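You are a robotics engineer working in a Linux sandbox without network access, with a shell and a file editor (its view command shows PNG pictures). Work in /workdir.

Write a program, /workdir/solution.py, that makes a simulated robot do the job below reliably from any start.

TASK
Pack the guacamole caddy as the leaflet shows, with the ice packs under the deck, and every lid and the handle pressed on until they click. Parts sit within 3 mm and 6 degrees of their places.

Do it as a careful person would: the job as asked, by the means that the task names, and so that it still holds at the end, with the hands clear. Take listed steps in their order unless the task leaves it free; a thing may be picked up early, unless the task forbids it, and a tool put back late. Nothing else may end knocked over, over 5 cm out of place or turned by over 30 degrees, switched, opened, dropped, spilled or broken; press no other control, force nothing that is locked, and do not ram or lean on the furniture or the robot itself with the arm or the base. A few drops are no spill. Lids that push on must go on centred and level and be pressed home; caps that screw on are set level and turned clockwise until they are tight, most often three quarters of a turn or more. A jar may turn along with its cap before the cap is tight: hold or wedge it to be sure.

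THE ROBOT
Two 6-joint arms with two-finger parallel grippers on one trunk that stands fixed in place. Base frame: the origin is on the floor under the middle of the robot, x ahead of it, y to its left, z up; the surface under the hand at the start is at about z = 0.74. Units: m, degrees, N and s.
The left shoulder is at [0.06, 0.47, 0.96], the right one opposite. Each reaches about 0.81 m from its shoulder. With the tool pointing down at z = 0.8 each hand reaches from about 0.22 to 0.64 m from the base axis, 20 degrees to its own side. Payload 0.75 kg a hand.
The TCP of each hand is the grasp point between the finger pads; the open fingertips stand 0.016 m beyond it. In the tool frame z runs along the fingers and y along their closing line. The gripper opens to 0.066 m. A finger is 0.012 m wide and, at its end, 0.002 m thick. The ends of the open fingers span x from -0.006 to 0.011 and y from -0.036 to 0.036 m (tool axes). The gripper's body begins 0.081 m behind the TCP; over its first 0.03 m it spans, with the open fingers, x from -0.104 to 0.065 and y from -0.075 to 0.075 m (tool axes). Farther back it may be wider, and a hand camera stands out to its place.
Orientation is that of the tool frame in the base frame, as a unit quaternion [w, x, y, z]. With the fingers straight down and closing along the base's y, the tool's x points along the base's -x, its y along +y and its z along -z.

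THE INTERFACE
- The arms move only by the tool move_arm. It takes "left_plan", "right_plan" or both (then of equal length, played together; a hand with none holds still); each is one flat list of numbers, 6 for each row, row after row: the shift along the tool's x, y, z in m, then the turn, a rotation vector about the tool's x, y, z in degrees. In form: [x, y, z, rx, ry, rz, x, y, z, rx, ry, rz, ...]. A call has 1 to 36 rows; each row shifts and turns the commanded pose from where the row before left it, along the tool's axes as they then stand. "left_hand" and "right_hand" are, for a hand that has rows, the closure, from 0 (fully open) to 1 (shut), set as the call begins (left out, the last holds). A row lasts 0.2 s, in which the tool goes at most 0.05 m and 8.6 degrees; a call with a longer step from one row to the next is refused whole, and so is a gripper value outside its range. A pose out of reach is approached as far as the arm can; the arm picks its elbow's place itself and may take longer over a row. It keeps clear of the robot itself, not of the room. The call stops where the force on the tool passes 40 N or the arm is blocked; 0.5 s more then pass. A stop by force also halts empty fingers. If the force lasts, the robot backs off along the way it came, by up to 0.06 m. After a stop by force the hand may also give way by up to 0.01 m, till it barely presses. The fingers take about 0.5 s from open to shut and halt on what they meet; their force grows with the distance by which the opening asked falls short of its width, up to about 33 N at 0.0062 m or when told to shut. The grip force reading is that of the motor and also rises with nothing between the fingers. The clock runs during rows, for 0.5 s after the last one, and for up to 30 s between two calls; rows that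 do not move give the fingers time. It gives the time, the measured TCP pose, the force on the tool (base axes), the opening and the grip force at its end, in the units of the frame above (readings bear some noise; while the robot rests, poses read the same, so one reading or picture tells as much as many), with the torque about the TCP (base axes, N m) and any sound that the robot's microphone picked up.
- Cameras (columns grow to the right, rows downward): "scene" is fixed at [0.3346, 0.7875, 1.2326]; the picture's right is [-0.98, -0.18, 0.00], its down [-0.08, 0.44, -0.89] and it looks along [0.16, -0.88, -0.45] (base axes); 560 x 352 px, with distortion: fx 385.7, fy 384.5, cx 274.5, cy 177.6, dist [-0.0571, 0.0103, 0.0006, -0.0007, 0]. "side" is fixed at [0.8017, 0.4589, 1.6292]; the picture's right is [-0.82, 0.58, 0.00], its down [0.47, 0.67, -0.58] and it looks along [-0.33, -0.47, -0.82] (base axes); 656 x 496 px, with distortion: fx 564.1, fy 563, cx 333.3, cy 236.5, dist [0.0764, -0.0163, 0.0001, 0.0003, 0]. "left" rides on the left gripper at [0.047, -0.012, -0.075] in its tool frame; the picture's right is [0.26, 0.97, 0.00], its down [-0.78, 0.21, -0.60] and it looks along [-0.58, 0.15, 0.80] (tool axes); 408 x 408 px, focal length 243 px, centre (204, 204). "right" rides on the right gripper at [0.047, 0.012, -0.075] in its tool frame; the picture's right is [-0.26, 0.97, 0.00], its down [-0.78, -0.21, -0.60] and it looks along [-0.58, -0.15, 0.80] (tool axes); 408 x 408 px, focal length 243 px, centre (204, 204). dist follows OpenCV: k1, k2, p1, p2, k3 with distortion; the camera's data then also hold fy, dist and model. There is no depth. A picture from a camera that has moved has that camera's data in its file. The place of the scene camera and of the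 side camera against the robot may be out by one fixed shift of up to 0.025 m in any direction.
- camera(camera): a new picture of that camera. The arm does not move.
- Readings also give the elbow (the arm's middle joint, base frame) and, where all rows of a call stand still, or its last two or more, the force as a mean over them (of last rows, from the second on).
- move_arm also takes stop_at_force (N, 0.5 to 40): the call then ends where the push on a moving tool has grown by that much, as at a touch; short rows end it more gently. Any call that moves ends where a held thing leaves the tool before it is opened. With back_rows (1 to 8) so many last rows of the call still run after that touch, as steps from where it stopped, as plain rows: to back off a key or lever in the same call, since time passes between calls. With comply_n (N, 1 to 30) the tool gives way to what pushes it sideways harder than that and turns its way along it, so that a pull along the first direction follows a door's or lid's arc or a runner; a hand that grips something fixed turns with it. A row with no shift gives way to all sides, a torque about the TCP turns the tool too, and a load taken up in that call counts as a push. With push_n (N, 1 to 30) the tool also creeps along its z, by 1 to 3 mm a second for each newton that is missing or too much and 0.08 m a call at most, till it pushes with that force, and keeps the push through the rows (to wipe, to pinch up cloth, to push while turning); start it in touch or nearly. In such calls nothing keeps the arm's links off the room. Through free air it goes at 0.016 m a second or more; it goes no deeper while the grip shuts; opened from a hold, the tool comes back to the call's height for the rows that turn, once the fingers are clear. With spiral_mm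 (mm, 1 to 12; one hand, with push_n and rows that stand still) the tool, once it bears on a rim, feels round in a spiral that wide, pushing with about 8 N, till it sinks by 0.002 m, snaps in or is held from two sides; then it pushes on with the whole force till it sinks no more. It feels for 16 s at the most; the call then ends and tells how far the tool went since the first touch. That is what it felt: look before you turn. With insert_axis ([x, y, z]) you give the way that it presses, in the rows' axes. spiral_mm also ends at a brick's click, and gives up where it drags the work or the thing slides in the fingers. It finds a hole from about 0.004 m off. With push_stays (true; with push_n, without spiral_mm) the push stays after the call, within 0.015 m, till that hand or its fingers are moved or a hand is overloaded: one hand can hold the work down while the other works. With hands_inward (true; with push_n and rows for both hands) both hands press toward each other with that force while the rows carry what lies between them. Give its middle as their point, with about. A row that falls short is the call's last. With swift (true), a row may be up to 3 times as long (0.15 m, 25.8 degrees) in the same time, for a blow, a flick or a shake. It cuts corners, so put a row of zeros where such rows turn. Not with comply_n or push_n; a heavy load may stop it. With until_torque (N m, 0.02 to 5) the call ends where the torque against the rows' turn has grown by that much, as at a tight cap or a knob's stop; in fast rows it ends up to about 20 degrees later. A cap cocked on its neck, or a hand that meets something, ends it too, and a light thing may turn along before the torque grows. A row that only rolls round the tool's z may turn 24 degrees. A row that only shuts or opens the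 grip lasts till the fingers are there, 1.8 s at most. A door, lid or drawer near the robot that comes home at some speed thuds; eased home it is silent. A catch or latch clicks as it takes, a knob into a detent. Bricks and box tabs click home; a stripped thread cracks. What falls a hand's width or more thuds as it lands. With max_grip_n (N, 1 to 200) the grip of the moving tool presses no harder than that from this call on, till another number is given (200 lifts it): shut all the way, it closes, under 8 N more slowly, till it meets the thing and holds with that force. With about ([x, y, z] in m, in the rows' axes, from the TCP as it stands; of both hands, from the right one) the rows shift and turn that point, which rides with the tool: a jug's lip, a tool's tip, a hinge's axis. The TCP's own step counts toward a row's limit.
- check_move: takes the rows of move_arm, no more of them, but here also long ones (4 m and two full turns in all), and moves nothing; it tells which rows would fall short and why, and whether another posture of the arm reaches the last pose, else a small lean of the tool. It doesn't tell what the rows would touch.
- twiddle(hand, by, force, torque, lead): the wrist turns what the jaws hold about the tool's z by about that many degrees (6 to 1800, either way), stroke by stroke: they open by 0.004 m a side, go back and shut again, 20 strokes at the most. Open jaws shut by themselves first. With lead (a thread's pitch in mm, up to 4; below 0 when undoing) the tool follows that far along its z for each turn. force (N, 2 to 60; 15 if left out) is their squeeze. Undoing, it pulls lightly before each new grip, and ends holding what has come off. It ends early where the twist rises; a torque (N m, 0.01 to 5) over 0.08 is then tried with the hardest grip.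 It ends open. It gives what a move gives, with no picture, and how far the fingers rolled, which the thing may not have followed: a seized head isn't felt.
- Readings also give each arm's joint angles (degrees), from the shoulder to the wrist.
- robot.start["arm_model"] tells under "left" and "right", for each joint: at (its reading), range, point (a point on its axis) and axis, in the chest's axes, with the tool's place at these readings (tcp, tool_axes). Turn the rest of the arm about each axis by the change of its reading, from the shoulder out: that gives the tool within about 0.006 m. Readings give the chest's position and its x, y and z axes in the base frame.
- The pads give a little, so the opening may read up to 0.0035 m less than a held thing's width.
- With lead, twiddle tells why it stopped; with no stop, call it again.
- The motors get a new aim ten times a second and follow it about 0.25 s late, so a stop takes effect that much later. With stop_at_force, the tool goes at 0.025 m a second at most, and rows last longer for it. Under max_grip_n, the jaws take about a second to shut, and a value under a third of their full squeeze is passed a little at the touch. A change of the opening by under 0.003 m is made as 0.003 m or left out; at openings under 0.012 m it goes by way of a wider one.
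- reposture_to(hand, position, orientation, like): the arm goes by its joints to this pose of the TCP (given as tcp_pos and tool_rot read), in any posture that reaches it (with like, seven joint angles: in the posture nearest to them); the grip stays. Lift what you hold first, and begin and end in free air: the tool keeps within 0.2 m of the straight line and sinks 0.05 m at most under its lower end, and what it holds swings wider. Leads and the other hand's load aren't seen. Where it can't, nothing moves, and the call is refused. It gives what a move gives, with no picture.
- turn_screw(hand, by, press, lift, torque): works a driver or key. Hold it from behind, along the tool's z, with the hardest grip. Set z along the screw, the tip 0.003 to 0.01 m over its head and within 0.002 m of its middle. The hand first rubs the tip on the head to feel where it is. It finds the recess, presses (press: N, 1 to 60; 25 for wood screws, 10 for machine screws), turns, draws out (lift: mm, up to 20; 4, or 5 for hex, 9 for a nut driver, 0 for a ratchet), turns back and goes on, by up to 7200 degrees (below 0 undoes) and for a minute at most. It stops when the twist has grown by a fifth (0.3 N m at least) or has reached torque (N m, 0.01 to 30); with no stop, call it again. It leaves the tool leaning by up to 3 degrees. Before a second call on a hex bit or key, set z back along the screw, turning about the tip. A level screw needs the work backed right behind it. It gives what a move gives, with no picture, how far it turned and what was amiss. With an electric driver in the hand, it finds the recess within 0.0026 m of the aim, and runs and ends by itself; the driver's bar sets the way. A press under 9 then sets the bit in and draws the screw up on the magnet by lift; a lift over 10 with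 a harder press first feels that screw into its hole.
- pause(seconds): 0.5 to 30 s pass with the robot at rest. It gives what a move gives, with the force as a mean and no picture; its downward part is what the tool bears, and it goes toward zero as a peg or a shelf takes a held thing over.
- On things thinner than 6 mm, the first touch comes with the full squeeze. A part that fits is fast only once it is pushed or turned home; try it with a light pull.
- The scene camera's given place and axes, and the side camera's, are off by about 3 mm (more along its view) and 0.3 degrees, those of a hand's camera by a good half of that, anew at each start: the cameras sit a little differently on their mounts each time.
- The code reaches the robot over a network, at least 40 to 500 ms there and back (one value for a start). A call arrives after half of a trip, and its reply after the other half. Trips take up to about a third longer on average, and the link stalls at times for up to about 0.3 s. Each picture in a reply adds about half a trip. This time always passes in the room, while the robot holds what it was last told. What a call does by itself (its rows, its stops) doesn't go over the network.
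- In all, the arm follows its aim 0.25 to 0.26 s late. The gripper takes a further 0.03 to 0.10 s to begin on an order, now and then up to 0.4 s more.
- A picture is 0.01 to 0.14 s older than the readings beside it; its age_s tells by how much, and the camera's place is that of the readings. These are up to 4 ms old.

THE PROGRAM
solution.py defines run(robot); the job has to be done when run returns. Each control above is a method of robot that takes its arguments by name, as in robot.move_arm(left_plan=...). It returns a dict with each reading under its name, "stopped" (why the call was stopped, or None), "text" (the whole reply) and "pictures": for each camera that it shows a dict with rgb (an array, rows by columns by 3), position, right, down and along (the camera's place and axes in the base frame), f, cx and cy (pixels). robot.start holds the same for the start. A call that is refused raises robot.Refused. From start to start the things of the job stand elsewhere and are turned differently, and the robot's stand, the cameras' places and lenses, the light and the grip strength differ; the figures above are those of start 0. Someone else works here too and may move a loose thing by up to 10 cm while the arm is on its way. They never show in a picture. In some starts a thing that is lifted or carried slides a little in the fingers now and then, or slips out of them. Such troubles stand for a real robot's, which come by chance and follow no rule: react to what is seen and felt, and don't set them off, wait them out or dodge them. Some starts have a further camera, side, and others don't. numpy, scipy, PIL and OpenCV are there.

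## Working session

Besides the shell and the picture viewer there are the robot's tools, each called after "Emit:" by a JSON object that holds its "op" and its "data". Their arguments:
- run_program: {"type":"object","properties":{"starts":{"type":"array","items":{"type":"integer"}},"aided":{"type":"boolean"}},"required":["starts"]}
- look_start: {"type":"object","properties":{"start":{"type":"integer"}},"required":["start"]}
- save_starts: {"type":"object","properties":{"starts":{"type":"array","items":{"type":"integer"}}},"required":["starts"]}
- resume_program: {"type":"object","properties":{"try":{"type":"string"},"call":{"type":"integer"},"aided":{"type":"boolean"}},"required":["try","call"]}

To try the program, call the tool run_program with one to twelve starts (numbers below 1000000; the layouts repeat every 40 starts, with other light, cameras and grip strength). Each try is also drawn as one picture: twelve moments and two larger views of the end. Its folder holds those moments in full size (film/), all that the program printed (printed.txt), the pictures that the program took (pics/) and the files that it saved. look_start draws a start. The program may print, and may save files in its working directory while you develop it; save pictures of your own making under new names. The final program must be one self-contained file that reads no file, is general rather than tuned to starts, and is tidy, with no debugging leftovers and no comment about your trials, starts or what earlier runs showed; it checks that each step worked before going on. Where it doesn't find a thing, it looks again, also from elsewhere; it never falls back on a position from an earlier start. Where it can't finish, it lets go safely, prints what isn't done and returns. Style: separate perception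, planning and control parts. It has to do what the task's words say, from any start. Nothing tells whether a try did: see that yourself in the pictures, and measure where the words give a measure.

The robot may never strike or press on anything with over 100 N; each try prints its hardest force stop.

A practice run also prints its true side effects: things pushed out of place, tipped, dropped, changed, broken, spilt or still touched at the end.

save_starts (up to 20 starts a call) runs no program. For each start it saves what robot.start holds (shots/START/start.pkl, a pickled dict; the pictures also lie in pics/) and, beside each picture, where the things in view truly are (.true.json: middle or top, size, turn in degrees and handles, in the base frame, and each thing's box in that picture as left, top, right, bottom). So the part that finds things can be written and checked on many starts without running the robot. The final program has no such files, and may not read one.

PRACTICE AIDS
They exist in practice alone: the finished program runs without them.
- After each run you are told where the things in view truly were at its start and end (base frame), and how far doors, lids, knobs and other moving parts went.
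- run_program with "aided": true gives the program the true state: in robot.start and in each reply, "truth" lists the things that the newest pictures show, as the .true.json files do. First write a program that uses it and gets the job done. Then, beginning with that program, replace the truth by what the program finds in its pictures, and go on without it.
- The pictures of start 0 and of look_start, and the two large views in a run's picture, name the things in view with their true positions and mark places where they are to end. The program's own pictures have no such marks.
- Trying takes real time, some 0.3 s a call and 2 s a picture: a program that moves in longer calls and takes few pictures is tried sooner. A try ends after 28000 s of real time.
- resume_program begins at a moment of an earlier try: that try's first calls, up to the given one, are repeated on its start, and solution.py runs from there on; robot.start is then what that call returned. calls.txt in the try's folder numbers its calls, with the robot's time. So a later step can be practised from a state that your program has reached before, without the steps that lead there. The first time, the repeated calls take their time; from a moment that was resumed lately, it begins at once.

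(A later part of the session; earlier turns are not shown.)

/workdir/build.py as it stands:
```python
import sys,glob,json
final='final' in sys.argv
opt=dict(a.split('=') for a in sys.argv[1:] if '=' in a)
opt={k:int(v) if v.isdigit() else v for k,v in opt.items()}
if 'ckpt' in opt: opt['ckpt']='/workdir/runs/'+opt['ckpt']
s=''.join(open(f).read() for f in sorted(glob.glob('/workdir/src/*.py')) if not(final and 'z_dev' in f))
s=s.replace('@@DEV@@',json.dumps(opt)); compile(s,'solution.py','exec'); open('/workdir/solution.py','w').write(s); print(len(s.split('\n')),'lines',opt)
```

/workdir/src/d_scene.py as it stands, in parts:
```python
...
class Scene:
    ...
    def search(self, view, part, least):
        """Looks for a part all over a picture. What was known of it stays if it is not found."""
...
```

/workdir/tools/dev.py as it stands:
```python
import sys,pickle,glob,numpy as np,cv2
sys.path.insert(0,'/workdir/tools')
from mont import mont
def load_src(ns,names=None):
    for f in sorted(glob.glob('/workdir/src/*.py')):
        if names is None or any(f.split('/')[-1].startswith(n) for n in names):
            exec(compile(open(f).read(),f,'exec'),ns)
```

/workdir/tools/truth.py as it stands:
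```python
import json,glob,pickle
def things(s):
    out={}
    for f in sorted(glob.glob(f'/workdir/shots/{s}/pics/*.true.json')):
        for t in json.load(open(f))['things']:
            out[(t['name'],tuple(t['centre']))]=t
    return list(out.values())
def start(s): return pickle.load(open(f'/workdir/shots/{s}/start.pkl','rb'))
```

```bash
cd /workdir; cat tools/t_plan.py; cat tools/dbg.py; ls shots | wc -l; tail -12 runs/019_start0/log.txt | cut -c1-200; grep "out of reach" runs/019_start0/log.txt | cut -c1-600
```

```text
from dbg import *
import truth as T
class G(Ground):
    def __init__(s,b): s.board=b; s.bare=s.GRID[...,0]>b[0,3]-.39
def build(s):
    st=T.start(s); A=[Arm(Fake(st),k) for k in('left','right')]; sc=Scene(A); A[0].peer,A[1].peer=A[::-1]
    ts=T.things(s); dk=[t for t in ts if 'deck' in t['name']][0]['centre']; sc.ground=G(flat(dk[0]-.06,dk[1]-.295,.74))
    ts=[t for t in ts if kind_of(t) not in(None,'base','board')]+[dict(name='caddy',centre=[dk[0]-.03,dk[1]-.295,.7805],tilt=0,yaw=-90)]
    for t in ts:
        k=kind_of(t); p=next(p for p in sc.of_kind(k) if not p.found); po=sc.resting(p,*t['centre'][:2],t['yaw']+(90 if k in('deck','base','handle') else 0))[0]
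        if k=='deck': po[2,3]=.761
        p.local=po; p.found=True
    return sc,Planner(sc)
def desc(g,pose):
    t=pose@g.hold; h=g.hold
    return '%s%.0f/%.0f'%(g.arm.side[0],np.degrees(np.arccos(-h[2,2])),g.cost)
def run(s):
    t0=time.time(); sc,pl=build(s); L,R=sc.arms; base=sc.parts[0]; out=[]
    miss=[p.kind for p in sc.parts if not p.found]
    if miss: print(s,'no truth',miss); return
    goal,block=pl.berth(R,base); out.append('base%s %.0f %.3f'%((goal-base.world())[:2,3].round(2),yaw_of(goal),pl.stretch(R,goal)))
    pl.reserved=[(base.shape,p) for p in pl.sweep(base.world(),goal)]
    def grasps(p): return pl.grasps(p,[L,R])
    def relay(p,to,bodies):
        r=pl.relay(p,grasps(p),R,to,bodies)
        if not r: out.append('FAIL-relay-'+p.kind); return
        out.append('%s>%s%s'%(p.kind,desc(r[0],p.world()),r[1][:2,3].round(2))); p.local=r[1]
    for p in block: relay(p,goal@flat(0,.082,.04,90),[])
    g=pl.transfer(base,pl.grasps(base,[R]),goal); out.append(desc(g,goal) if g else 'FAIL-drag'); base.local=goal; pl.reserved=[]
    done=[]
    for seat in leaflet(sc):
        p=next(p for p in sc.of_kind(seat.kind) if p not in done); to=seat.carrier.world()@seat.pose
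        g=pl.transfer(p,grasps(p),to)
        if not g or g.cost>11:
            relay(p,to,sc.bodies(p)); g=pl.transfer(p,grasps(p),to)
        out.append(p.kind[:3]+':'+desc(g,to) if g else 'FAIL-'+p.kind); p.local=to; done.append(p)
    print(s,'%.0fs'%(time.time()-t0),*out,flush=True)
for s in map(int,sys.argv[1:]): run(s)
from dev import *
import time
load_src(globals(),['a_','b_','c_','d_','e_','f_','g_','h_'])
np.set_printoptions(linewidth=200,suppress=True,precision=2)
KIND={'ice':'ice','deck':'deck','guacamole':'tub','cup lid':'lid','cover':'cover','shaker':'shaker','handle':'handle','caddy':'base','red':'red','purple':'purple','cilantro':'green','yellow':'yellow','board':'board'}
def kind_of(t): return next((v for n,v in KIND.items() if n in t['name']),None)
def overlay(view,bodies,scale=2,gamma=.8,crop=None):
    im=(255*(np.clip(view.image[...,::-1],0,255)/255.)**gamma).astype(np.uint8)
    e=(view.free>0)&grown(view.free==0,1); im[e]=(0,0,255)
    x0,y0,x1,y1=crop or (0,0,408,408)
    im=cv2.resize(im[y0:y1,x0:x1],None,fx=scale,fy=scale,interpolation=cv2.INTER_CUBIC)
    for k,(sh,po) in enumerate(bodies):
        P,uv,n,c=view.outline(sh,po,bodies[:k]+bodies[k+1:])
        for (u,v),ci in zip(uv,c):
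            cv2.circle(im,(int(((u-x0+.5)*scale-.5)*16),int(((v-y0+.5)*scale-.5)*16)),12,(255,0,255) if ci else (0,255,255),-1,cv2.LINE_AA,4)
    return np.ascontiguousarray(im[::-1,::-1])
class Fake:
    def __init__(s,start): s.start=start
import json
_ns=globals()
_src=open('/workdir/src/z_dev.py').read()
exec(_src[_src.index('KINDS='):_src.index('def overlay')]+_src[_src.index('class Pk('):_src.index('def trace')],_ns)
def look(f):
    d=undump('/workdir/runs/'+f,None); return d['scene'],View(d['arm'],d['pic']),d
def rect(v,pose,z,x0,x1,y0,y1,k=12,tick=5,gamma=.7,axes=(0,1)):
    xs=np.arange(x0,x1,1/k); ys=np.arange(y1,y0,-1/k); g=np.full((len(ys),len(xs),3),float(z)); g[...,axes[0]]=xs; g[...,axes[1]]=ys[:,None]
    im=sample(v.raw,v.project(carry(pose,g*MM)))[...,::-1]; im=np.clip(im/np.percentile(im,99),0,1)**gamma*255; im=np.ascontiguousarray(im.astype(np.uint8))
    for x in range(int(np.ceil(x0/tick))*tick,x1,tick):
        u=int((x-x0)*k); im[::6,u]=(0,0,255); cv2.putText(im,str(x),(u+1,10),0,.35,(0,255,255),1)
    for y in range(int(np.ceil(y0/tick))*tick,y1,tick):
        u=min(int((y1-y)*k),len(ys)-1); im[u,::6]=(0,0,255); cv2.putText(im,str(y),(1,u-2),0,.35,(0,255,255),1)
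    return im
_look=look
def look(f,study=True):
    sc,v,d=_look(f); v.raw=d['pic']['rgb'].astype(np.float32)
    if study: sc.study(v)
    return sc,v,d
40
 -> snap True
 #694 t1300 release base
    #695 jaws 0.029 moved [ 0.4 -0.3 -0.1] err [ 0.4 -0.3 -0.1 -0.  -0.1  0. ] F [0.8 0.8 0. ] w 28.5
    #696 follow  moved [-0.   0.8 66.3] err [-0.   0.8 -0.7 -0.1  0.2  0.1] F [2.9 1.8 2. ] w 28.5
#696 t1305 verify right handle seat[ 506.2 -125.5  780.4]
   #697 look right bas:177/0.83 dec:92/0.93 tub:17/0.93 cov:49/0.94 lid:33/0.67 lid:83/0.80 sha:19/0.80 han:100/0.86
      err bas[5 0 1] dec[5 1 0] tub[6 1 0] cov[5 1 0] lid[5 1 0]t1/0 sha[5 0 0] han[6 0 0]t1/0
SEATED handle [2.1 0.4 2. ] tilt 1.2 yaw 0.9
 #697 t1305 travel left [ 280.  380. 1020.]/az-0/p0
    #698 follow  moved [-114.3  382.    46.9] err [-1.8  0.4  7.  -1.9 -1.8  0.2] F [-1.5 -0.4 -1.8] w 65.5
 #698 t1310 travel right [ 280. -470. 1020.]/az-0/p0
    #699 follow  moved [-222.9 -349.7   32.5] err [ 2.1 -2.3  2.5 -0.2 -0.3  0.3] F [ 2.  -0.2  0.7] w 28.5
   !call 658 move_arm None ["left hand out of reach, approached as far as the arm can: row 11 (row 11: the arm can't take that pose from this posture; short by 0.005 m and 2.0 degrees)"]
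   !call 680 move_arm None ["left hand out of reach, approached as far as the arm can: row 5 (row 5: the arm can't take that pose from this posture; short by 0.004 m and 2.0 degrees)"]
```

```bash
cd /workdir/tools && (OMP_NUM_THREADS=1 timeout 560 python t_plan.py $(seq 0 2 38) > /tmp/p0.txt 2>&1 & OMP_NUM_THREADS=1 timeout 560 python t_plan.py $(seq 1 2 39) > /tmp/p1.txt 2>&1; wait); cat /tmp/p0.txt /tmp/p1.txt | sort -n | python -c "
import sys,re
for l in sys.stdin:
    w=l.split(); f=[x for x in w if 'FAIL' in x]; hi=[x for x in w if re.search(r':[lr]\d+/(\d+)',x) and int(re.search(r'/(\d+)',x).group(1))>11]
    print(' '.join(w[:2]), re.search(r'base.*?\] \d+ [\d.]+',l).group(0) if 'base[' in l else l.strip(), f or '', hi, l.count('>'))"
```

```text
0 30s base[-0.11 -0.03] 20 0.594  [] 5
1 18s base[-0.11 -0.02] 20 0.600  [] 5
2 27s base[-0.11 -0.02] 20 0.600  [] 5
3 16s base[-0.11 -0.02] 30 0.635  [] 5
4 28s base[-0.11 -0.03] 20 0.629  [] 5
5 30s base[-0.11 -0.03] 20 0.630  [] 5
6 27s base[-0.11 -0.02] 20 0.600  [] 5
7 29s base[-0.11 -0.02] 20 0.600  [] 5
8 19s base[-0.11 -0.03] 20 0.630  [] 5
9 18s base[-0.11 -0.02] 30 0.604  [] 5
10 22s base[-0.11 -0.02] 20 0.600  [] 5
11 19s base[-0.11 -0.02] 20 0.616 ['FAIL-relay-purple', 'FAIL-purple'] [] 5
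12 23s base[-0.11 -0.02] 20 0.600  [] 5
13 24s base[-0.11 -0.03] 30 0.628  [] 5
14 20s base[-0.11 -0.02] 20 0.600  [] 5
15 28s base[-0.11 -0.03] 20 0.594  [] 5
16 17s base[-0.11 -0.02] 30 0.578  [] 5
17 18s base[-0.11 -0.01] 30 0.610  [] 5
18 12s base[-0.1 -0. ] 30 0.575  [] 3
19 22s base[-0.11 -0.02] 20 0.600  [] 5
20 15s base[-0.11 -0.02] 20 0.600  [] 5
21 22s base[-0.11 -0.02] 30 0.604  [] 5
22 28s base[-0.11 -0.02] 30 0.634  [] 5
23 15s base[-0.11 -0.01] 30 0.582  [] 5
24 18s base[-0.11 -0.03] 20 0.595  [] 5
25 24s base[-0.11 -0.02] 20 0.601  [] 5
26 16s base[-0.11 -0.02] 30 0.604  [] 5
27 33s base[-0.11 -0.02] 20 0.600  [] 5
28 17s base[-0.1 -0. ] 30 0.624  [] 4
29 32s base[-0.11 -0.03] 20 0.594  [] 5
30 16s base[-0.11 -0.02] 30 0.578  [] 5
31 21s base[-0.11 -0.02] 30 0.604  [] 5
32 14s base[-0.1  -0.03] 0 0.592  [] 5
33 29s base[-0.11 -0.03] 20 0.629  [] 5
34 19s base[-0.11 -0.02] 30 0.604  [] 5
35 13s base[-0.11 -0.04] 20 0.589  [] 5
36 25s base[-0.08 -0.02] 20 0.625  [] 4
37 19s base[-0.11 -0.02] 20 0.600  [] 5
38 22s base[-0.11 -0.02] 20 0.600  [] 5
39 13s base[-0.11 -0.02] 20 0.600  [] 5
```

```bash
cd /workdir && python build.py fails=4
```

```text
2064 lines {'fails': 4}
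```

Emit:
{"op": "run_program", "data": {"starts": [1,2,3,4,5,6,7,8], "aided": true}}

```text
start 1: the program ran to its end; ended at 1693 s after 1120 calls; force stops 2, the hardest at 48 N; side effects: caddy lid0 is still touched; picture: runs/020_start1/film.png
truly, at the start (base frame, m): blue ice pack middle [0.463, 0.254, 0.761], turned 162.0 degrees; blue ice pack middle [0.439, 0.142, 0.761], turned -88.0 degrees; white cup deck middle [0.65, 0.195, 0.765], turned -90.0 degrees; guacamole tub middle [0.441, 0.035, 0.777], turned 4.0 degrees; red tomato cup middle [0.63, -0.305, 0.777], turned -90.0 degrees; purple onion cup middle [0.712, -0.305, 0.777], turned -90.0 degrees; green cilantro cup middle [0.63, -0.39, 0.777], turned -90.0 degrees; yellow corn cup middle [0.712, -0.39, 0.777], turned -90.0 degrees; orange chili shaker middle [0.59, -0.455, 0.8], turned -90.0 degrees; green tub cover middle [0.472, -0.178, 0.764], turned 0.0 degrees; white cup lid middle [0.546, -0.305, 0.764], turned -90.0 degrees; white cup lid middle [0.546, -0.392, 0.764], turned -90.0 degrees; white cup lid middle [0.459, -0.305, 0.764], turned -90.0 degrees; white cup lid middle [0.459, -0.392, 0.764], turned -90.0 degrees; carrying handle middle [0.59, -0.508, 0.825], turned 0.0 degrees; long walnut board middle [0.59, -0.1, 0.758], turned -90.0 degrees
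truly, at the end (base frame, m): blue ice pack middle [0.494, -0.048, 0.765], turned 108.0 degrees; blue ice pack middle [0.544, -0.194, 0.765], turned 108.0 degrees; white cup deck middle [0.52, -0.121, 0.8], turned -72.0 degrees; guacamole tub middle [0.495, -0.042, 0.803], turned -72.0 degrees; red tomato cup middle [0.56, -0.125, 0.803], turned -74.0 degrees; purple onion cup middle [0.583, -0.193, 0.803], turned -75.0 degrees; green cilantro cup middle [0.491, -0.147, 0.803], turned -79.0 degrees; yellow corn cup middle [0.513, -0.216, 0.803], turned -105.0 degrees; orange chili shaker middle [0.59, -0.455, 0.8], turned -90.0 degrees; green tub cover middle [0.495, -0.042, 0.834], turned -72.0 degrees; white cup lid middle [0.585, -0.191, 0.852], turned -86.0 degrees; white cup lid middle [0.546, -0.392, 0.764], turned -90.0 degrees; white cup lid middle [0.583, -0.193, 0.834], turned -84.0 degrees; white cup lid middle [0.56, -0.125, 0.834], turned -30.0 degrees; carrying handle middle [0.59, -0.508, 0.825], turned 0.0 degrees; teal caddy base middle [0.519, -0.121, 0.78], turned -72.0 degrees
Trying again: the ice sticks 6 mm above its place
Trying again: the ice sticks 6 mm above its place
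Trying again: the ice sticks 5 mm above its place
Trying again: the lid sits 1.8 mm aside, -3.1 mm high and 4 degrees askew
Trying again: the lid is not where it was
Trying again: the right hand was stopped: stopped in row 4 (right hand): the force on the tool passed its limit at 48 N (the readings are from after the stop); the commanded pose is now the measured one
Trying again: the right hand was stopped: stopped in row 4 (right hand): the force on the tool passed its limit at 41 N (the readings are from after the stop); the commanded pose is now the measured one
calls 1120 pics 254 t 1692.7 real 2833 cpu 174

start 2: the program ran to its end; ended at 1501 s after 885 calls; force stops 0; side effects: none; picture: runs/020_start2/film.png
truly, at the start (base frame, m): blue ice pack middle [0.445, 0.336, 0.76], turned -104.0 degrees; blue ice pack middle [0.417, 0.12, 0.76], turned -103.0 degrees; white cup deck middle [0.65, 0.195, 0.765], turned -90.0 degrees; guacamole tub middle [0.478, -0.054, 0.777], turned 12.0 degrees; red tomato cup middle [0.63, -0.305, 0.777], turned -90.0 degrees; purple onion cup middle [0.712, -0.305, 0.777], turned -90.0 degrees; green cilantro cup middle [0.647, -0.373, 0.777], turned 92.0 degrees; yellow corn cup middle [0.712, -0.39, 0.777], turned -90.0 degrees; orange chili shaker middle [0.59, -0.455, 0.8], turned -90.0 degrees; green tub cover middle [0.413, -0.207, 0.762], turned 119.0 degrees; white cup lid middle [0.546, -0.305, 0.764], turned -90.0 degrees; white cup lid middle [0.546, -0.392, 0.764], turned -90.0 degrees; white cup lid middle [0.459, -0.305, 0.764], turned -90.0 degrees; white cup lid middle [0.454, -0.414, 0.764], turned 127.0 degrees; carrying handle middle [0.59, -0.508, 0.825], turned 0.0 degrees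; long walnut board middle [0.59, -0.1, 0.758], turned -90.0 degrees
truly, at the end (base frame, m): blue ice pack middle [0.494, -0.045, 0.765], turned 108.0 degrees; blue ice pack middle [0.541, -0.194, 0.765], turned 107.0 degrees; white cup deck middle [0.516, -0.12, 0.8], turned -73.0 degrees; guacamole tub middle [0.492, -0.041, 0.803], turned -73.0 degrees; red tomato cup middle [0.555, -0.124, 0.803], turned -124.0 degrees; purple onion cup middle [0.576, -0.193, 0.803], turned -64.0 degrees; green cilantro cup middle [0.486, -0.146, 0.803], turned 111.0 degrees; yellow corn cup middle [0.508, -0.214, 0.803], turned -63.0 degrees; orange chili shaker middle [0.507, -0.092, 0.804], turned 47.0 degrees; green tub cover middle [0.492, -0.041, 0.834], turned -73.0 degrees; white cup lid middle [0.486, -0.146, 0.834], turned -137.0 degrees; white cup lid middle [0.508, -0.214, 0.834], turned -37.0 degrees; white cup lid middle [0.576, -0.193, 0.834], turned -96.0 degrees; white cup lid middle [0.555, -0.124, 0.834], turned -120.0 degrees; carrying handle middle [0.517, -0.12, 0.855], turned 107.0 degrees; red tape gun middle [0.424, 0.569, 0.769], turned 10.0 degrees
Trying again: the ice sticks 5 mm above its place
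Trying again: the lid sits 2.9 mm aside, 0.1 mm high and 2 degrees askew
The caddy is packed.
calls 885 pics 216 t 1501.3 real 2314 cpu 154

start 3: the program ran to its end; ended at 1144 s after 640 calls; force stops 0; side effects: none; picture: runs/020_start3/film.png
truly, at the start (base frame, m): blue ice pack middle [0.519, 0.405, 0.757], turned 12.0 degrees; blue ice pack middle [0.5, 0.17, 0.761], turned 0.0 degrees; white cup deck middle [0.65, 0.245, 0.765], turned -90.0 degrees; guacamole tub middle [0.472, 0.028, 0.777], turned 0.0 degrees; red tomato cup middle [0.63, -0.255, 0.777], turned -90.0 degrees; purple onion cup middle [0.712, -0.255, 0.777], turned -90.0 degrees; green cilantro cup middle [0.63, -0.34, 0.777], turned -90.0 degrees; yellow corn cup middle [0.701, -0.345, 0.777], turned -25.0 degrees; orange chili shaker middle [0.59, -0.405, 0.8], turned -90.0 degrees; green tub cover middle [0.441, -0.12, 0.764], turned -123.0 degrees; white cup lid middle [0.546, -0.255, 0.764], turned -90.0 degrees; white cup lid middle [0.546, -0.342, 0.764], turned -90.0 degrees; white cup lid middle [0.459, -0.255, 0.764], turned -90.0 degrees; white cup lid middle [0.46, -0.377, 0.764], turned -163.0 degrees; carrying handle middle [0.59, -0.458, 0.825], turned 0.0 degrees; long walnut board middle [0.59, -0.05, 0.758], turned -90.0 degrees
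truly, at the end (base frame, m): blue ice pack middle [0.485, -0.001, 0.765], turned -62.0 degrees; blue ice pack middle [0.557, -0.139, 0.765], turned -63.0 degrees; white cup deck middle [0.521, -0.071, 0.8], turned -62.0 degrees; guacamole tub middle [0.483, 0.003, 0.803], turned -62.0 degrees; red tomato cup middle [0.561, -0.068, 0.803], turned -77.0 degrees; purple onion cup middle [0.595, -0.131, 0.803], turned -50.0 degrees; green cilantro cup middle [0.497, -0.101, 0.803], turned -59.0 degrees; yellow corn cup middle [0.531, -0.165, 0.803], turned 4.0 degrees; orange chili shaker middle [0.507, -0.046, 0.804], turned 39.0 degrees; green tub cover middle [0.483, 0.003, 0.834], turned 118.0 degrees; white cup lid middle [0.531, -0.165, 0.834], turned -21.0 degrees; white cup lid middle [0.497, -0.101, 0.834], turned -29.0 degrees; white cup lid middle [0.561, -0.068, 0.834], turned -144.0 degrees; white cup lid middle [0.595, -0.131, 0.834], turned -56.0 degrees; carrying handle middle [0.521, -0.071, 0.855], turned 118.0 degrees; red tape gun middle [0.424, 0.619, 0.769], turned 10.0 degrees
Trying again: the lid sits 3.0 mm aside, 0.7 mm high and 1 degrees askew
The caddy is packed.
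calls 640 pics 162 t 1143.8 real 1755 cpu 121

start 4: the program ran to its end; ended at 1019 s after 515 calls; force stops 0; side effects: none; picture: runs/020_start4/film.png
truly, at the start (base frame, m): blue ice pack middle [0.426, 0.312, 0.761], turned -46.0 degrees; blue ice pack middle [0.436, 0.166, 0.761], turned 170.0 degrees; white cup deck middle [0.65, 0.245, 0.765], turned -90.0 degrees; guacamole tub middle [0.472, 0.028, 0.777], turned 0.0 degrees; red tomato cup middle [0.63, -0.255, 0.777], turned -90.0 degrees; purple onion cup middle [0.712, -0.255, 0.777], turned -90.0 degrees; green cilantro cup middle [0.63, -0.34, 0.777], turned -90.0 degrees; yellow corn cup middle [0.728, -0.38, 0.777], turned -174.0 degrees; orange chili shaker middle [0.59, -0.405, 0.8], turned -90.0 degrees; green tub cover middle [0.436, -0.096, 0.764], turned -63.0 degrees; white cup lid middle [0.546, -0.255, 0.764], turned -90.0 degrees; white cup lid middle [0.546, -0.342, 0.764], turned -90.0 degrees; white cup lid middle [0.428, -0.215, 0.764], turned -108.0 degrees; white cup lid middle [0.439, -0.342, 0.764], turned -120.0 degrees; carrying handle middle [0.59, -0.458, 0.825], turned 0.0 degrees; long walnut board middle [0.59, -0.05, 0.758], turned -90.0 degrees
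truly, at the end (base frame, m): blue ice pack middle [0.536, -0.156, 0.765], turned 106.0 degrees; blue ice pack middle [0.492, -0.005, 0.765], turned 106.0 degrees; white cup deck middle [0.512, -0.081, 0.8], turned -74.0 degrees; guacamole tub middle [0.302, -0.135, 0.765], turned 14.0 degrees; red tomato cup middle [0.63, -0.255, 0.777], turned -90.0 degrees; purple onion cup middle [0.712, -0.255, 0.777], turned -90.0 degrees; green cilantro cup middle [0.63, -0.34, 0.777], turned -90.0 degrees; yellow corn cup middle [0.728, -0.38, 0.777], turned -174.0 degrees; orange chili shaker middle [0.59, -0.405, 0.8], turned -90.0 degrees; green tub cover middle [0.326, -0.315, 0.752], turned -1.0 degrees; white cup lid middle [0.546, -0.255, 0.764], turned -90.0 degrees; white cup lid middle [0.546, -0.342, 0.764], turned -90.0 degrees; white cup lid middle [0.428, -0.215, 0.764], turned -108.0 degrees; white cup lid middle [0.439, -0.342, 0.764], turned -120.0 degrees; carrying handle middle [0.59, -0.458, 0.825], turned 0.0 degrees; red tape gun middle [0.424, 0.619, 0.769], turned 10.0 degrees
Trying again: the ice sticks 6 mm above its place
Trying again: the deck left the fingers
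Trying again: the deck is nowhere to be seen
Trying again: the deck is nowhere to be seen
Trying again: the deck is nowhere to be seen
calls 515 pics 147 t 1018.2 real 1391 cpu 107

start 5: the program ran to its end; ended at 1474 s after 747 calls; force stops 0; side effects: none; picture: runs/020_start5/film.png
truly, at the start (base frame, m): blue ice pack middle [0.41, 0.351, 0.758], turned 30.0 degrees; blue ice pack middle [0.496, 0.213, 0.761], turned -138.0 degrees; white cup deck middle [0.65, 0.245, 0.765], turned -90.0 degrees; guacamole tub middle [0.459, -0.027, 0.777], turned 71.0 degrees; red tomato cup middle [0.63, -0.255, 0.777], turned -90.0 degrees; purple onion cup middle [0.712, -0.255, 0.777], turned -90.0 degrees; green cilantro cup middle [0.63, -0.34, 0.777], turned -90.0 degrees; yellow corn cup middle [0.712, -0.34, 0.777], turned -90.0 degrees; orange chili shaker middle [0.59, -0.405, 0.8], turned -90.0 degrees; green tub cover middle [0.443, -0.13, 0.764], turned -103.0 degrees; white cup lid middle [0.531, -0.262, 0.764], turned 20.0 degrees; white cup lid middle [0.546, -0.342, 0.764], turned -90.0 degrees; white cup lid middle [0.418, -0.27, 0.762], turned 172.0 degrees; white cup lid middle [0.459, -0.342, 0.764], turned -90.0 degrees; carrying handle middle [0.59, -0.458, 0.825], turned 0.0 degrees; long walnut board middle [0.59, -0.05, 0.758], turned -90.0 degrees
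truly, at the end (base frame, m): blue ice pack middle [0.493, -0.007, 0.765], turned -73.0 degrees; blue ice pack middle [0.539, -0.155, 0.765], turned 107.0 degrees; white cup deck middle [0.516, -0.081, 0.8], turned -73.0 degrees; guacamole tub middle [0.491, -0.003, 0.803], turned 107.0 degrees; red tomato cup middle [0.556, -0.086, 0.803], turned -75.0 degrees; purple onion cup middle [0.577, -0.154, 0.803], turned -100.0 degrees; green cilantro cup middle [0.486, -0.107, 0.803], turned -57.0 degrees; yellow corn cup middle [0.508, -0.176, 0.803], turned -17.0 degrees; orange chili shaker middle [0.507, -0.054, 0.804], turned 38.0 degrees; green tub cover middle [0.491, -0.003, 0.834], turned 107.0 degrees; white cup lid middle [0.486, -0.107, 0.834], turned 50.0 degrees; white cup lid middle [0.508, -0.176, 0.834], turned -37.0 degrees; white cup lid middle [0.556, -0.086, 0.834], turned 40.0 degrees; white cup lid middle [0.577, -0.154, 0.834], turned -69.0 degrees; carrying handle middle [0.614, -0.46, 0.762], turned -7.0 degrees; red tape gun middle [0.424, 0.619, 0.769], turned 10.0 degrees
Trying again: the ice left the fingers
Trying again: the handle left the fingers
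Trying again: the handle is nowhere to be seen
Trying again: the handle is nowhere to be seen
Trying again: the handle is nowhere to be seen
calls 747 pics 215 t 1473.2 real 1991 cpu 135

start 6: the program ran to its end; ended at 1268 s after 602 calls; force stops 0; side effects: none; picture: runs/020_start6/film.png
truly, at the start (base frame, m): blue ice pack middle [0.492, 0.324, 0.761], turned 105.0 degrees; blue ice pack middle [0.447, 0.127, 0.761], turned 157.0 degrees; white cup deck middle [0.65, 0.195, 0.765], turned -90.0 degrees; guacamole tub middle [0.427, -0.016, 0.777], turned 145.0 degrees; red tomato cup middle [0.652, -0.305, 0.777], turned 99.0 degrees; purple onion cup middle [0.731, -0.302, 0.777], turned 83.0 degrees; green cilantro cup middle [0.63, -0.39, 0.777], turned -90.0 degrees; yellow corn cup middle [0.728, -0.377, 0.777], turned 66.0 degrees; orange chili shaker middle [0.59, -0.455, 0.8], turned -90.0 degrees; green tub cover middle [0.472, -0.178, 0.764], turned 0.0 degrees; white cup lid middle [0.546, -0.305, 0.764], turned -90.0 degrees; white cup lid middle [0.531, -0.435, 0.764], turned 14.0 degrees; white cup lid middle [0.459, -0.305, 0.764], turned -90.0 degrees; white cup lid middle [0.451, -0.427, 0.764], turned -97.0 degrees; carrying handle middle [0.59, -0.508, 0.825], turned 0.0 degrees; long walnut board middle [0.59, -0.1, 0.758], turned -90.0 degrees
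truly, at the end (base frame, m): blue ice pack middle [0.48, -0.052, 0.765], turned -63.0 degrees; blue ice pack middle [0.55, -0.191, 0.765], turned 116.0 degrees; white cup deck middle [0.515, -0.121, 0.8], turned -63.0 degrees; guacamole tub middle [0.477, -0.049, 0.803], turned 117.0 degrees; red tomato cup middle [0.554, -0.118, 0.803], turned 108.0 degrees; purple onion cup middle [0.587, -0.183, 0.803], turned 77.0 degrees; green cilantro cup middle [0.49, -0.152, 0.803], turned -65.0 degrees; yellow corn cup middle [0.523, -0.216, 0.803], turned 129.0 degrees; orange chili shaker middle [0.502, -0.095, 0.804], turned 34.0 degrees; green tub cover middle [0.477, -0.049, 0.834], turned 117.0 degrees; white cup lid middle [0.523, -0.216, 0.834], turned -23.0 degrees; white cup lid middle [0.49, -0.152, 0.834], turned 141.0 degrees; white cup lid middle [0.587, -0.183, 0.834], turned -74.0 degrees; white cup lid middle [0.554, -0.118, 0.834], turned 21.0 degrees; carrying handle middle [0.515, -0.121, 0.855], turned 117.0 degrees; red tape gun middle [0.424, 0.569, 0.769], turned 10.0 degrees
The caddy is packed.
calls 602 pics 154 t 1268.2 real 1810 cpu 110

start 7: the program ran to its end; ended at 1285 s after 744 calls; force stops 0; side effects: none; picture: runs/020_start7/film.png
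truly, at the start (base frame, m): blue ice pack middle [0.494, 0.282, 0.761], turned -66.0 degrees; blue ice pack middle [0.5, 0.12, 0.761], turned 0.0 degrees; white cup deck middle [0.65, 0.195, 0.765], turned -90.0 degrees; guacamole tub middle [0.429, -0.021, 0.777], turned -75.0 degrees; red tomato cup middle [0.63, -0.305, 0.777], turned -90.0 degrees; purple onion cup middle [0.712, -0.305, 0.777], turned -90.0 degrees; green cilantro cup middle [0.63, -0.39, 0.777], turned -90.0 degrees; yellow corn cup middle [0.712, -0.39, 0.777], turned -90.0 degrees; orange chili shaker middle [0.59, -0.455, 0.8], turned -90.0 degrees; green tub cover middle [0.438, -0.142, 0.764], turned 41.0 degrees; white cup lid middle [0.546, -0.305, 0.764], turned -90.0 degrees; white cup lid middle [0.546, -0.392, 0.764], turned -90.0 degrees; white cup lid middle [0.459, -0.305, 0.764], turned -90.0 degrees; white cup lid middle [0.42, -0.423, 0.763], turned -58.0 degrees; carrying handle middle [0.59, -0.508, 0.825], turned 0.0 degrees; teal caddy base middle [0.62, -0.1, 0.78], turned -90.0 degrees
truly, at the end (base frame, m): blue ice pack middle [0.541, -0.192, 0.765], turned 109.0 degrees; blue ice pack middle [0.49, -0.046, 0.765], turned -72.0 degrees; white cup deck middle [0.516, -0.117, 0.8], turned -72.0 degrees; guacamole tub middle [0.491, -0.039, 0.803], turned -71.0 degrees; red tomato cup middle [0.555, -0.12, 0.803], turned -65.0 degrees; purple onion cup middle [0.579, -0.189, 0.803], turned -73.0 degrees; green cilantro cup middle [0.486, -0.144, 0.803], turned -66.0 degrees; yellow corn cup middle [0.51, -0.212, 0.803], turned -54.0 degrees; orange chili shaker middle [0.506, -0.09, 0.804], turned 28.0 degrees; green tub cover middle [0.491, -0.039, 0.834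], turned 109.0 degrees; white cup lid middle [0.51, -0.212, 0.834], turned -148.0 degrees; white cup lid middle [0.486, -0.144, 0.834], turned -36.0 degrees; white cup lid middle [0.579, -0.189, 0.834], turned -92.0 degrees; white cup lid middle [0.555, -0.12, 0.834], turned -177.0 degrees; carrying handle middle [0.515, -0.118, 0.855], turned 108.0 degrees; red tape gun middle [0.424, 0.569, 0.769], turned 10.0 degrees
Trying again: the ice is not where it was
The caddy is packed.
calls 744 pics 182 t 1285.0 real 2014 cpu 135

start 8: the program ran to its end; ended at 289 s after 122 calls; force stops 0; side effects: none; picture: runs/020_start8/film.png
truly, at the start (base frame, m): blue ice pack middle [0.402, 0.287, 0.757], turned -168.0 degrees; blue ice pack middle [0.5, 0.17, 0.761], turned 0.0 degrees; white cup deck middle [0.65, 0.245, 0.765], turned -90.0 degrees; guacamole tub middle [0.417, 0.047, 0.776], turned 86.0 degrees; red tomato cup middle [0.63, -0.255, 0.777], turned -90.0 degrees; purple onion cup middle [0.712, -0.255, 0.777], turned -90.0 degrees; green cilantro cup middle [0.63, -0.34, 0.777], turned -90.0 degrees; yellow corn cup middle [0.723, -0.351, 0.777], turned -72.0 degrees; orange chili shaker middle [0.59, -0.405, 0.8], turned -90.0 degrees; green tub cover middle [0.428, -0.115, 0.764], turned -32.0 degrees; white cup lid middle [0.546, -0.255, 0.764], turned -90.0 degrees; white cup lid middle [0.546, -0.342, 0.764], turned -90.0 degrees; white cup lid middle [0.438, -0.262, 0.764], turned 96.0 degrees; white cup lid middle [0.426, -0.386, 0.764], turned -109.0 degrees; carrying handle middle [0.59, -0.458, 0.825], turned 0.0 degrees; long walnut board middle [0.59, -0.05, 0.758], turned -90.0 degrees
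truly, at the end (base frame, m): blue ice pack middle [0.402, 0.287, 0.757], turned -168.0 degrees; blue ice pack middle [0.5, 0.17, 0.761], turned 0.0 degrees; white cup deck middle [0.65, 0.245, 0.765], turned -90.0 degrees; guacamole tub middle [0.264, -0.104, 0.765], turned 14.0 degrees; red tomato cup middle [0.63, -0.255, 0.777], turned -90.0 degrees; purple onion cup middle [0.712, -0.255, 0.777], turned -90.0 degrees; green cilantro cup middle [0.63, -0.34, 0.777], turned -90.0 degrees; yellow corn cup middle [0.723, -0.351, 0.777], turned -72.0 degrees; orange chili shaker middle [0.59, -0.405, 0.8], turned -90.0 degrees; green tub cover middle [0.321, -0.314, 0.752], turned -1.0 degrees; white cup lid middle [0.546, -0.255, 0.764], turned -90.0 degrees; white cup lid middle [0.546, -0.342, 0.764], turned -90.0 degrees; white cup lid middle [0.438, -0.262, 0.764], turned 96.0 degrees; white cup lid middle [0.426, -0.386, 0.764], turned -109.0 degrees; carrying handle middle [0.59, -0.458, 0.825], turned 0.0 degrees; long walnut board middle [0.59, -0.05, 0.758], turned -90.0 degrees
Trying again: the ice is nowhere to be seen
Trying again: the base is not where it was
Trying again: the base is not where it was
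Trying again: the base is not where it was
calls 122 pics 45 t 288.9 real 417 cpu 61
```

```bash
cd /workdir && for s in 1 2 3 4 5 6 7; do echo "start $s: $(grep -E 'SINK ice|SEATED ice' runs/020_start$s/log.txt | awk '{ if ($1=="SEATED") printf "[S] "; else printf "%s:%s>%s/%s ", $1,$5,$7,$9}')"; done; cat tools/lg.sh
```

```text
start 1: #93:1.3>1.6/1.4 #126:0.3>3.1/4.2 #137:0.5>3.7/4.6 #145:0.5>2.9/4.3 #167:1.0>2.2/6.6 #190:0.8>2.5/5.8 #205:0.8>2.9/5.5 #216:0.5>2.1/6.1 #225:0.3>2.5/5.4 #246:0.3>1.7/3.8 #259:0.2>2.3/5.0 #280:0.5>3.6/5.7 #296:0.4>1.9/5.7 #301:0.2>1.9/5.9 #314:0.3>1.9/5.7 #322:1.6>1.5/1.6 #344:0.5>2.1/5.6 #353:0.3>0.4/3.9 #357:0.6>2.4/6.0 #366:0.7>1.8/5.8 #371:0.3>2.6/6.0 #396:0.3>1.3/6.1 #408:0.3>0.6/5.4 #414:0.6>2.9/4.8 #427:0.3>0.6/1.3 [S] #445:1.4>1.1/0.8 #473:0.5>2.7/6.4 #496:1.0>2.0/4.4 #510:0.4>1.6/4.5 #533:1.0>2.4/6.1 #546:0.4>1.3/0.8 [S] 
start 2: #84:1.4>0.5/-0.3 #119:0.1>2.9/7.3 #132:0.4>2.8/4.7 #142:0.7>1.0/8.2 #156:0.5>1.9/5.3 #163:0.3>2.5/4.0 #174:0.4>3.1/4.7 #192:0.5>4.8/4.6 #202:0.7>0.4/0.3 [S] #220:0.4>0.8/-0.4 #255:0.4>0.5/0.4 [S] 
start 3: #79:1.7>1.1/1.5 #111:0.5>0.6/0.4 [S] #130:1.9>1.8/1.2 #151:0.3>0.6/0.4 [S] 
start 4: #84:0.2>1.2/0.5 #106:0.6>1.8/8.2 #114:0.5>2.9/4.5 #120:0.5>3.6/3.8 #148:0.8>2.4/6.4 #153:0.1>2.7/6.2 #162:0.2>2.8/3.7 #175:0.4>2.7/6.1 #183:0.4>3.2/5.3 #188:0.2>2.8/5.0 #201:0.6>1.1/1.4 [S] #219:1.2>1.1/0.6 #241:0.3>3.1/3.8 #249:0.6>1.6/5.6 #254:0.5>1.0/1.4 [S] 
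start 5: #119:1.0>1.7/1.7 #141:0.1>2.3/4.2 #153:0.5>0.2/0.7 [S] #173:0.5>1.5/2.6 #195:0.4>2.4/5.2 #203:0.5>0.6/0.5 [S] 
start 6: #80:2.6>1.3/0.3 #103:0.5>0.4/0.4 [S] #121:0.3>0.7/1.0 #144:0.7>2.8/5.1 #159:0.6>1.8/1.4 [S] 
start 7: #79:1.3>1.4/-0.6 #113:0.7>2.4/5.1 #131:0.4>2.2/5.1 #140:0.7>3.3/4.5 #145:0.4>2.3/5.4 #156:0.6>0.6/-0.1 [S] #178:1.5>0.4/-0.7 #206:0.2>3.1/5.3 #225:0.6>0.6/0.2 [S] 
#!/bin/bash
# usage: lg.sh run from to  (compact log)
awk -v a=$2 -v b=$3 '{ if (match($0,/#[0-9]+/)) n=substr($0,RSTART+1,RLENGTH-1)+0; if (n>=a && n<=b) print }' /workdir/runs/$1/log.txt | grep -v "^  File\|^    [a-z~]\|^     *[~^]" | sed -E 's/ +/ /g; s/\[ /[/g; s/ \]/]/g; s/-?0\.([] ])/0\1/g' | cut -c1-${4:-200}
```

```bash
cd /workdir && tools/lg.sh 020_start2 104 133 170
```

```text
 #104 trim moved [0.8 0.2 1.5] err [0.5 -0.1 0.5 0.1 -0.3 0.1] F [1.6 0.3 -1.8] w 54.3
 #105 trim moved [0 0.1 0.3] err [0.5 0 0.8 0.1 -0.3 0.1] F [0.8 -0.5 -0.9] w 54.3
 #106 trim moved [-0.1 0.8 1.3] err [0.3 0.9 2.1 0.2 0 0] F [-1.4 0.1 -1.] w 54.3
 #107 look right bas:110/0.86 ice:141/0.84 inhand[0.2 0 0.4 0 0.8 0]
 err bas[5 0 1] ice[4 -1 3]t0/2
 doubt 0.63 0.63
 #108 trim moved [-1. -2.1 -3.2] err [0 -0.6 -1.2 0 0 0.1] F [2.4 1.5 -1.9] w 54.3
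 #109 trim moved [0.1 0.6 2.8] err [0.2 0.1 1.6 0.2 -0.1 0] F [0.3 0.3 -1.9] w 54.3
 #110 trim moved [-1.4 -0.5 -1.3] err [-1.4 -0.6 0.3 -0.1 0.2 -0.2] F [-2. -1.1 -0.5] w 54.3
 #111 trim moved [0.4 -0.1 0.3] err [-1. -0.7 0.6 -0.1 0.2 -0.1] F [-0.1 -0.4 -1.2] w 54.3
 #112 look right bas:104/0.86 ice:139/0.83 inhand[0 0 0.1 0 0.2 0]
 err bas[5 0 0] ice[4 -1 3]t0/3
 doubt 0.62 0.62
 #113 trim moved [0.1 -0.3 0.3] err [-0.9 -0.3 0.9 -0.2 0.3 0] F [-1.4 -0.9 -1.4] w 54.3
 #114 trim moved [1.6 0.7 0.2] err [0.9 0.4 1. 0 -0.1 -0.1] F [-0.5 -0.2 -0.8] w 54.3
 #115 trim moved [-0.8 -0.7 -0.5] err [0.1 -0.5 0.5 -0.3 0.1 0.1] F [1.7 0.6 -0.9] w 54.3
 #116 trim moved [0 0 0.1] err [0 -0.5 0.6 -0.2 0.2 0] F [-2.7 -1.8 -2.2] w 54.3
 #117 look right bas:107/0.85 ice:139/0.83 inhand[0 0 0.1 0 0 0]
 err bas[5 0 0] ice[4 -1 3]t0/3
 doubt 0.60 0.60
 #118 trim moved [2. 1.5 -2.3] err [2.1 1.7 3.7 0.1 -0.1 0.1] F [-0.7 -0.2 2.6] w 54.3
 #119 trim moved [0.2 0.1 -0.2] err [2.3 1.8 5.8 0.1 0 0.1] F [-1.9 -0.3 4.7] w 54.3
 #119 SINK ice from 0.1 to 2.9 left 7.3
 #120 follow moved [-3.9 -2.6 0.2] err [-1.6 -0.8 -1.5 0 -0.1 0.2] F [1.5 0.1 -1.9] w 54.3
 #120 t250 align base 0.009
 #121 trim moved [1.6 0.9 1.5] err [0.2 0.2 0.1 0.2 -0.5 -0.1] F [-2.4 -1. -1.7] w 54.3
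 #122 look right bas:104/0.86 ice:138/0.86 inhand[0.7 0.1 0.2 -0.1 2.2 0]
 err bas[5 0 0] ice[4 -1 2]t2/1
 #122 t251 lookout left ice base
 -> lookout 
 doubt 0.81 0.81
 #123 trim moved [0.5 -0.5 -1.] err [0.6 0.4 -0.9 0.5 0.3 0.1] F [4.2 2.7 -1.4] w 54.3
 #124 trim moved [-0.4 0.1 0.3] err [0.3 0.3 -0.7 0 0.1 0.2] F [-1.4 -1.6 -1.8] w 54.3
 #125 look right bas:102/0.86 ice:139/0.84 inhand[0 0 0.1 -0.1 0 0]
 err bas[5 0 0] ice[3 -1 3]t0/2
 #125 t255 lookout left ice base
 -> lookout 
 doubt 0.75 0.75
 #126 trim moved [0.3 -0.4 0.4] err [0.7 0.5 0.2 0.1 0 0.2] F [-2.8 -1.3 -1.5] w 54.3
 #127 trim moved [0.1 0 0.2] err [0.8 0.5 0.4 0.1 0 0.2] F [0.9 1.1 -1.6] w 54.3
 #128 trim moved [-1.4 -1.1 0.1] err [-0.7 -0.6 0.6 -0.2 0.5 0] F [-3.5 -1.4 -1.5] w 54.3
 #129 trim moved [0.7 0.4 0.6] err [0 -0.2 1.1 -0.1 0.4 0] F [-0.2 -0.8 -0.6] w 54.3
 #130 look right bas:104/0.86 ice:139/0.85 inhand[0 0 0.1 0 0 0]
 err bas[5 0 0] ice[4 -1 2]t0/2
 doubt 0.70 0.70
 #131 trim moved [0.5 -0.1 -4.9] err [0.8 0.1 1.1 -0.1 0.2 -0.1] F [-5. -2.4 -0.8] w 54.3
 #132 trim moved [1.8 0.5 -0.6] err [2.8 0.6 5.4 0 -0.1 0.1] F [-2.3 -0.2 3.4] w 54.3
 #132 SINK ice from 0.4 to 2.8 left 4.7
 #133 follow moved [-2.5 -0.7 2.5] err [0.2 -0.1 -1.9 -0.2 0.2 0] F [5.4 3.4 -1.4] w 54.3
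 #133 t266 align base 0.009
```

```bash
cd /workdir && tools/lg.sh 020_start2 86 103 170 | grep -v trim; cd tools; cat t_look.py; cat mont.py
```

```text
 #86 follow moved [-0.2 0.7 55.7] err [-0.2 0.7 0.2 0.1 -0.1 0.3] F [-0.5 1.3 -1.5] w 58.2
 #87 look left bas:121/0.77 ice:122/0.96 lid:33/0.87 lid:42/0.89 lid:21/0.85
 err bas[5 0 1] ice[2 1 0] lid[4 -1 0] lid[4 0 0] lid[5 -1 0]
== call 87 t 191.6 packed 0 cpu 43.4
#87 t192 fill seat[545.3 -195.7 756.3]
#87 t192 seek ice
#87 t192 take ice right(0, 0)/h90/p5/c6.2
 #87 t192 travel left [280 380 1020]/az-0/p0
 #88 follow moved [-22.8 361.7 197.6] err [0 -1.2 -0.3 -0.3 0.2 -0.1] F [0.4 -0.6 -2.] w 58.2
 #89 jaws 0.066 moved [0 0.3 0] err [0 0.3 0 0.1 0 0] F [1.1 0.5 0] w 66.0
 #89 t198 travel right [299.4 20.9 824.6]/az120/p5
 #90 follow moved [23.8 490.8 -195.6] err [2.1 0.9 -0.4 0.1 0.1 -0.2] F [-1.5 -2.9 -0.6] w 66.0
 #91 look right ice:114/0.96
 err ice[4 1 0]
 #92 follow moved [1.7 -2.8 -40.2] err [0.4 -0.2 1.3 0 -0.1 0.1] F [-0.6 -0.9 -0.4] w 66.0
 #93 look right ice:150/0.96
 err ice[4 1 0]
 #94 follow moved [0.8 1.6 -16.6] err [0.4 2. 3.4 0.5 -0.4 0] F [-0.5 -1.6 -0.3] w 66.0
 #97 jaws 0 moved [0 -0.1 0] err [0 -0.1 0 0 0 0] F [1.1 0.4 0.7] w 54.3
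 #98 follow moved [0.4 0.3 47.7] err [0.4 0.3 2.7 0.2 -0.2 0.2] F [-1.8 -3. -1.2] w 54.3
 #99 look right ice:143/0.95 inhand[1.7 0.3 0.4 -0.2 -0.6 0]
 err ice[4 1 0]
#99 t216 insert seat[545.2 -195.7 756.3]
 #99 t216 travel right [548.5 -194.9 814.5]/az17/p4
 #100 follow moved [247.4 -217.7 5.5] err [-0.3 -1.2 1.8 0.2 -0.1 0] F [0.3 1.6 -0.2] w 54.3
 #101 look right bas:164/0.85 ice:143/0.83 red:15/0.90 lid:16/0.86 inhand[0.8 -0.2 1.8 0 2.4 -0.3]
 err bas[5 0 1] ice[3 -1 4]t2/1 red[5 -1 0] lid[4 0 0]
 doubt 0.60 0.60
 #102 follow moved [-1.8 0.4 -29.7] err [-0.8 -0.4 -3.6 -0.1 0.2 0.1] F [4.8 1.6 2.4] w 54.3
 #102 t226 align base 0.009
from dbg import *
m0=Scene.measure
def measure(self,view,part,start=None):
    b=part.world(); r=m0(self,view,part,start)
    if r: print('%s:%d/%.2f'%(part.kind[:3],r.count,r.support),mmdeg(gap(r.pose,b)).round(1),end=' ')
    return r
Scene.measure=measure
ims=[]
for f in sys.argv[1:]:
    print(f,end=' '); sc,v,d=look(f); print(); ims.append(overlay(v,sc.bodies()))
mont(ims[-2:],'/workdir/view/a.png',min(2,len(ims)))
import sys,glob,cv2,numpy as np,os
def mont(files,out,cols=4,scale=1.0,rot=False,gamma=1.0,label=True):
    ims=[]
    for f in files:
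        i=cv2.imread(f) if isinstance(f,str) else f.copy()
        if rot: i=np.ascontiguousarray(i[::-1,::-1])
        if gamma!=1: i=(255*(i/255.)**gamma).astype(np.uint8)
        if scale!=1: i=cv2.resize(i,None,fx=scale,fy=scale,interpolation=cv2.INTER_CUBIC)
        if label and isinstance(f,str): cv2.putText(i,os.path.basename(f)[:-4],(3,14),0,.5,(0,255,255),1)
        ims.append(i)
    h=max(i.shape[0] for i in ims); w=max(i.shape[1] for i in ims)
    ims=[cv2.copyMakeBorder(i,0,h-i.shape[0],0,w-i.shape[1],0) for i in ims]
    while len(ims)%cols: ims.append(np.zeros_like(ims[0]))
    cv2.imwrite(out,np.vstack([np.hstack(ims[i:i+cols]) for i in range(0,len(ims),cols)]))
if __name__=='__main__':
    import argparse
    a=argparse.ArgumentParser(); a.add_argument('f',nargs='+'); a.add_argument('-o',default='/workdir/view/a.png'); a.add_argument('-c',type=int,default=4); a.add_argument('-s',type=float,default=1); a.add_argument('-r',action='store_true'); a.add_argument('-g',type=float,default=1)
    a=a.parse_args(); mont(a.f,a.o,a.c,a.s,a.r,a.g)
```

```bash
cd /workdir/runs/020_start2 && python ../../tools/mont.py look099.jpg look101.jpg -c 2 -s 0.9
```

```text
(no output)
```

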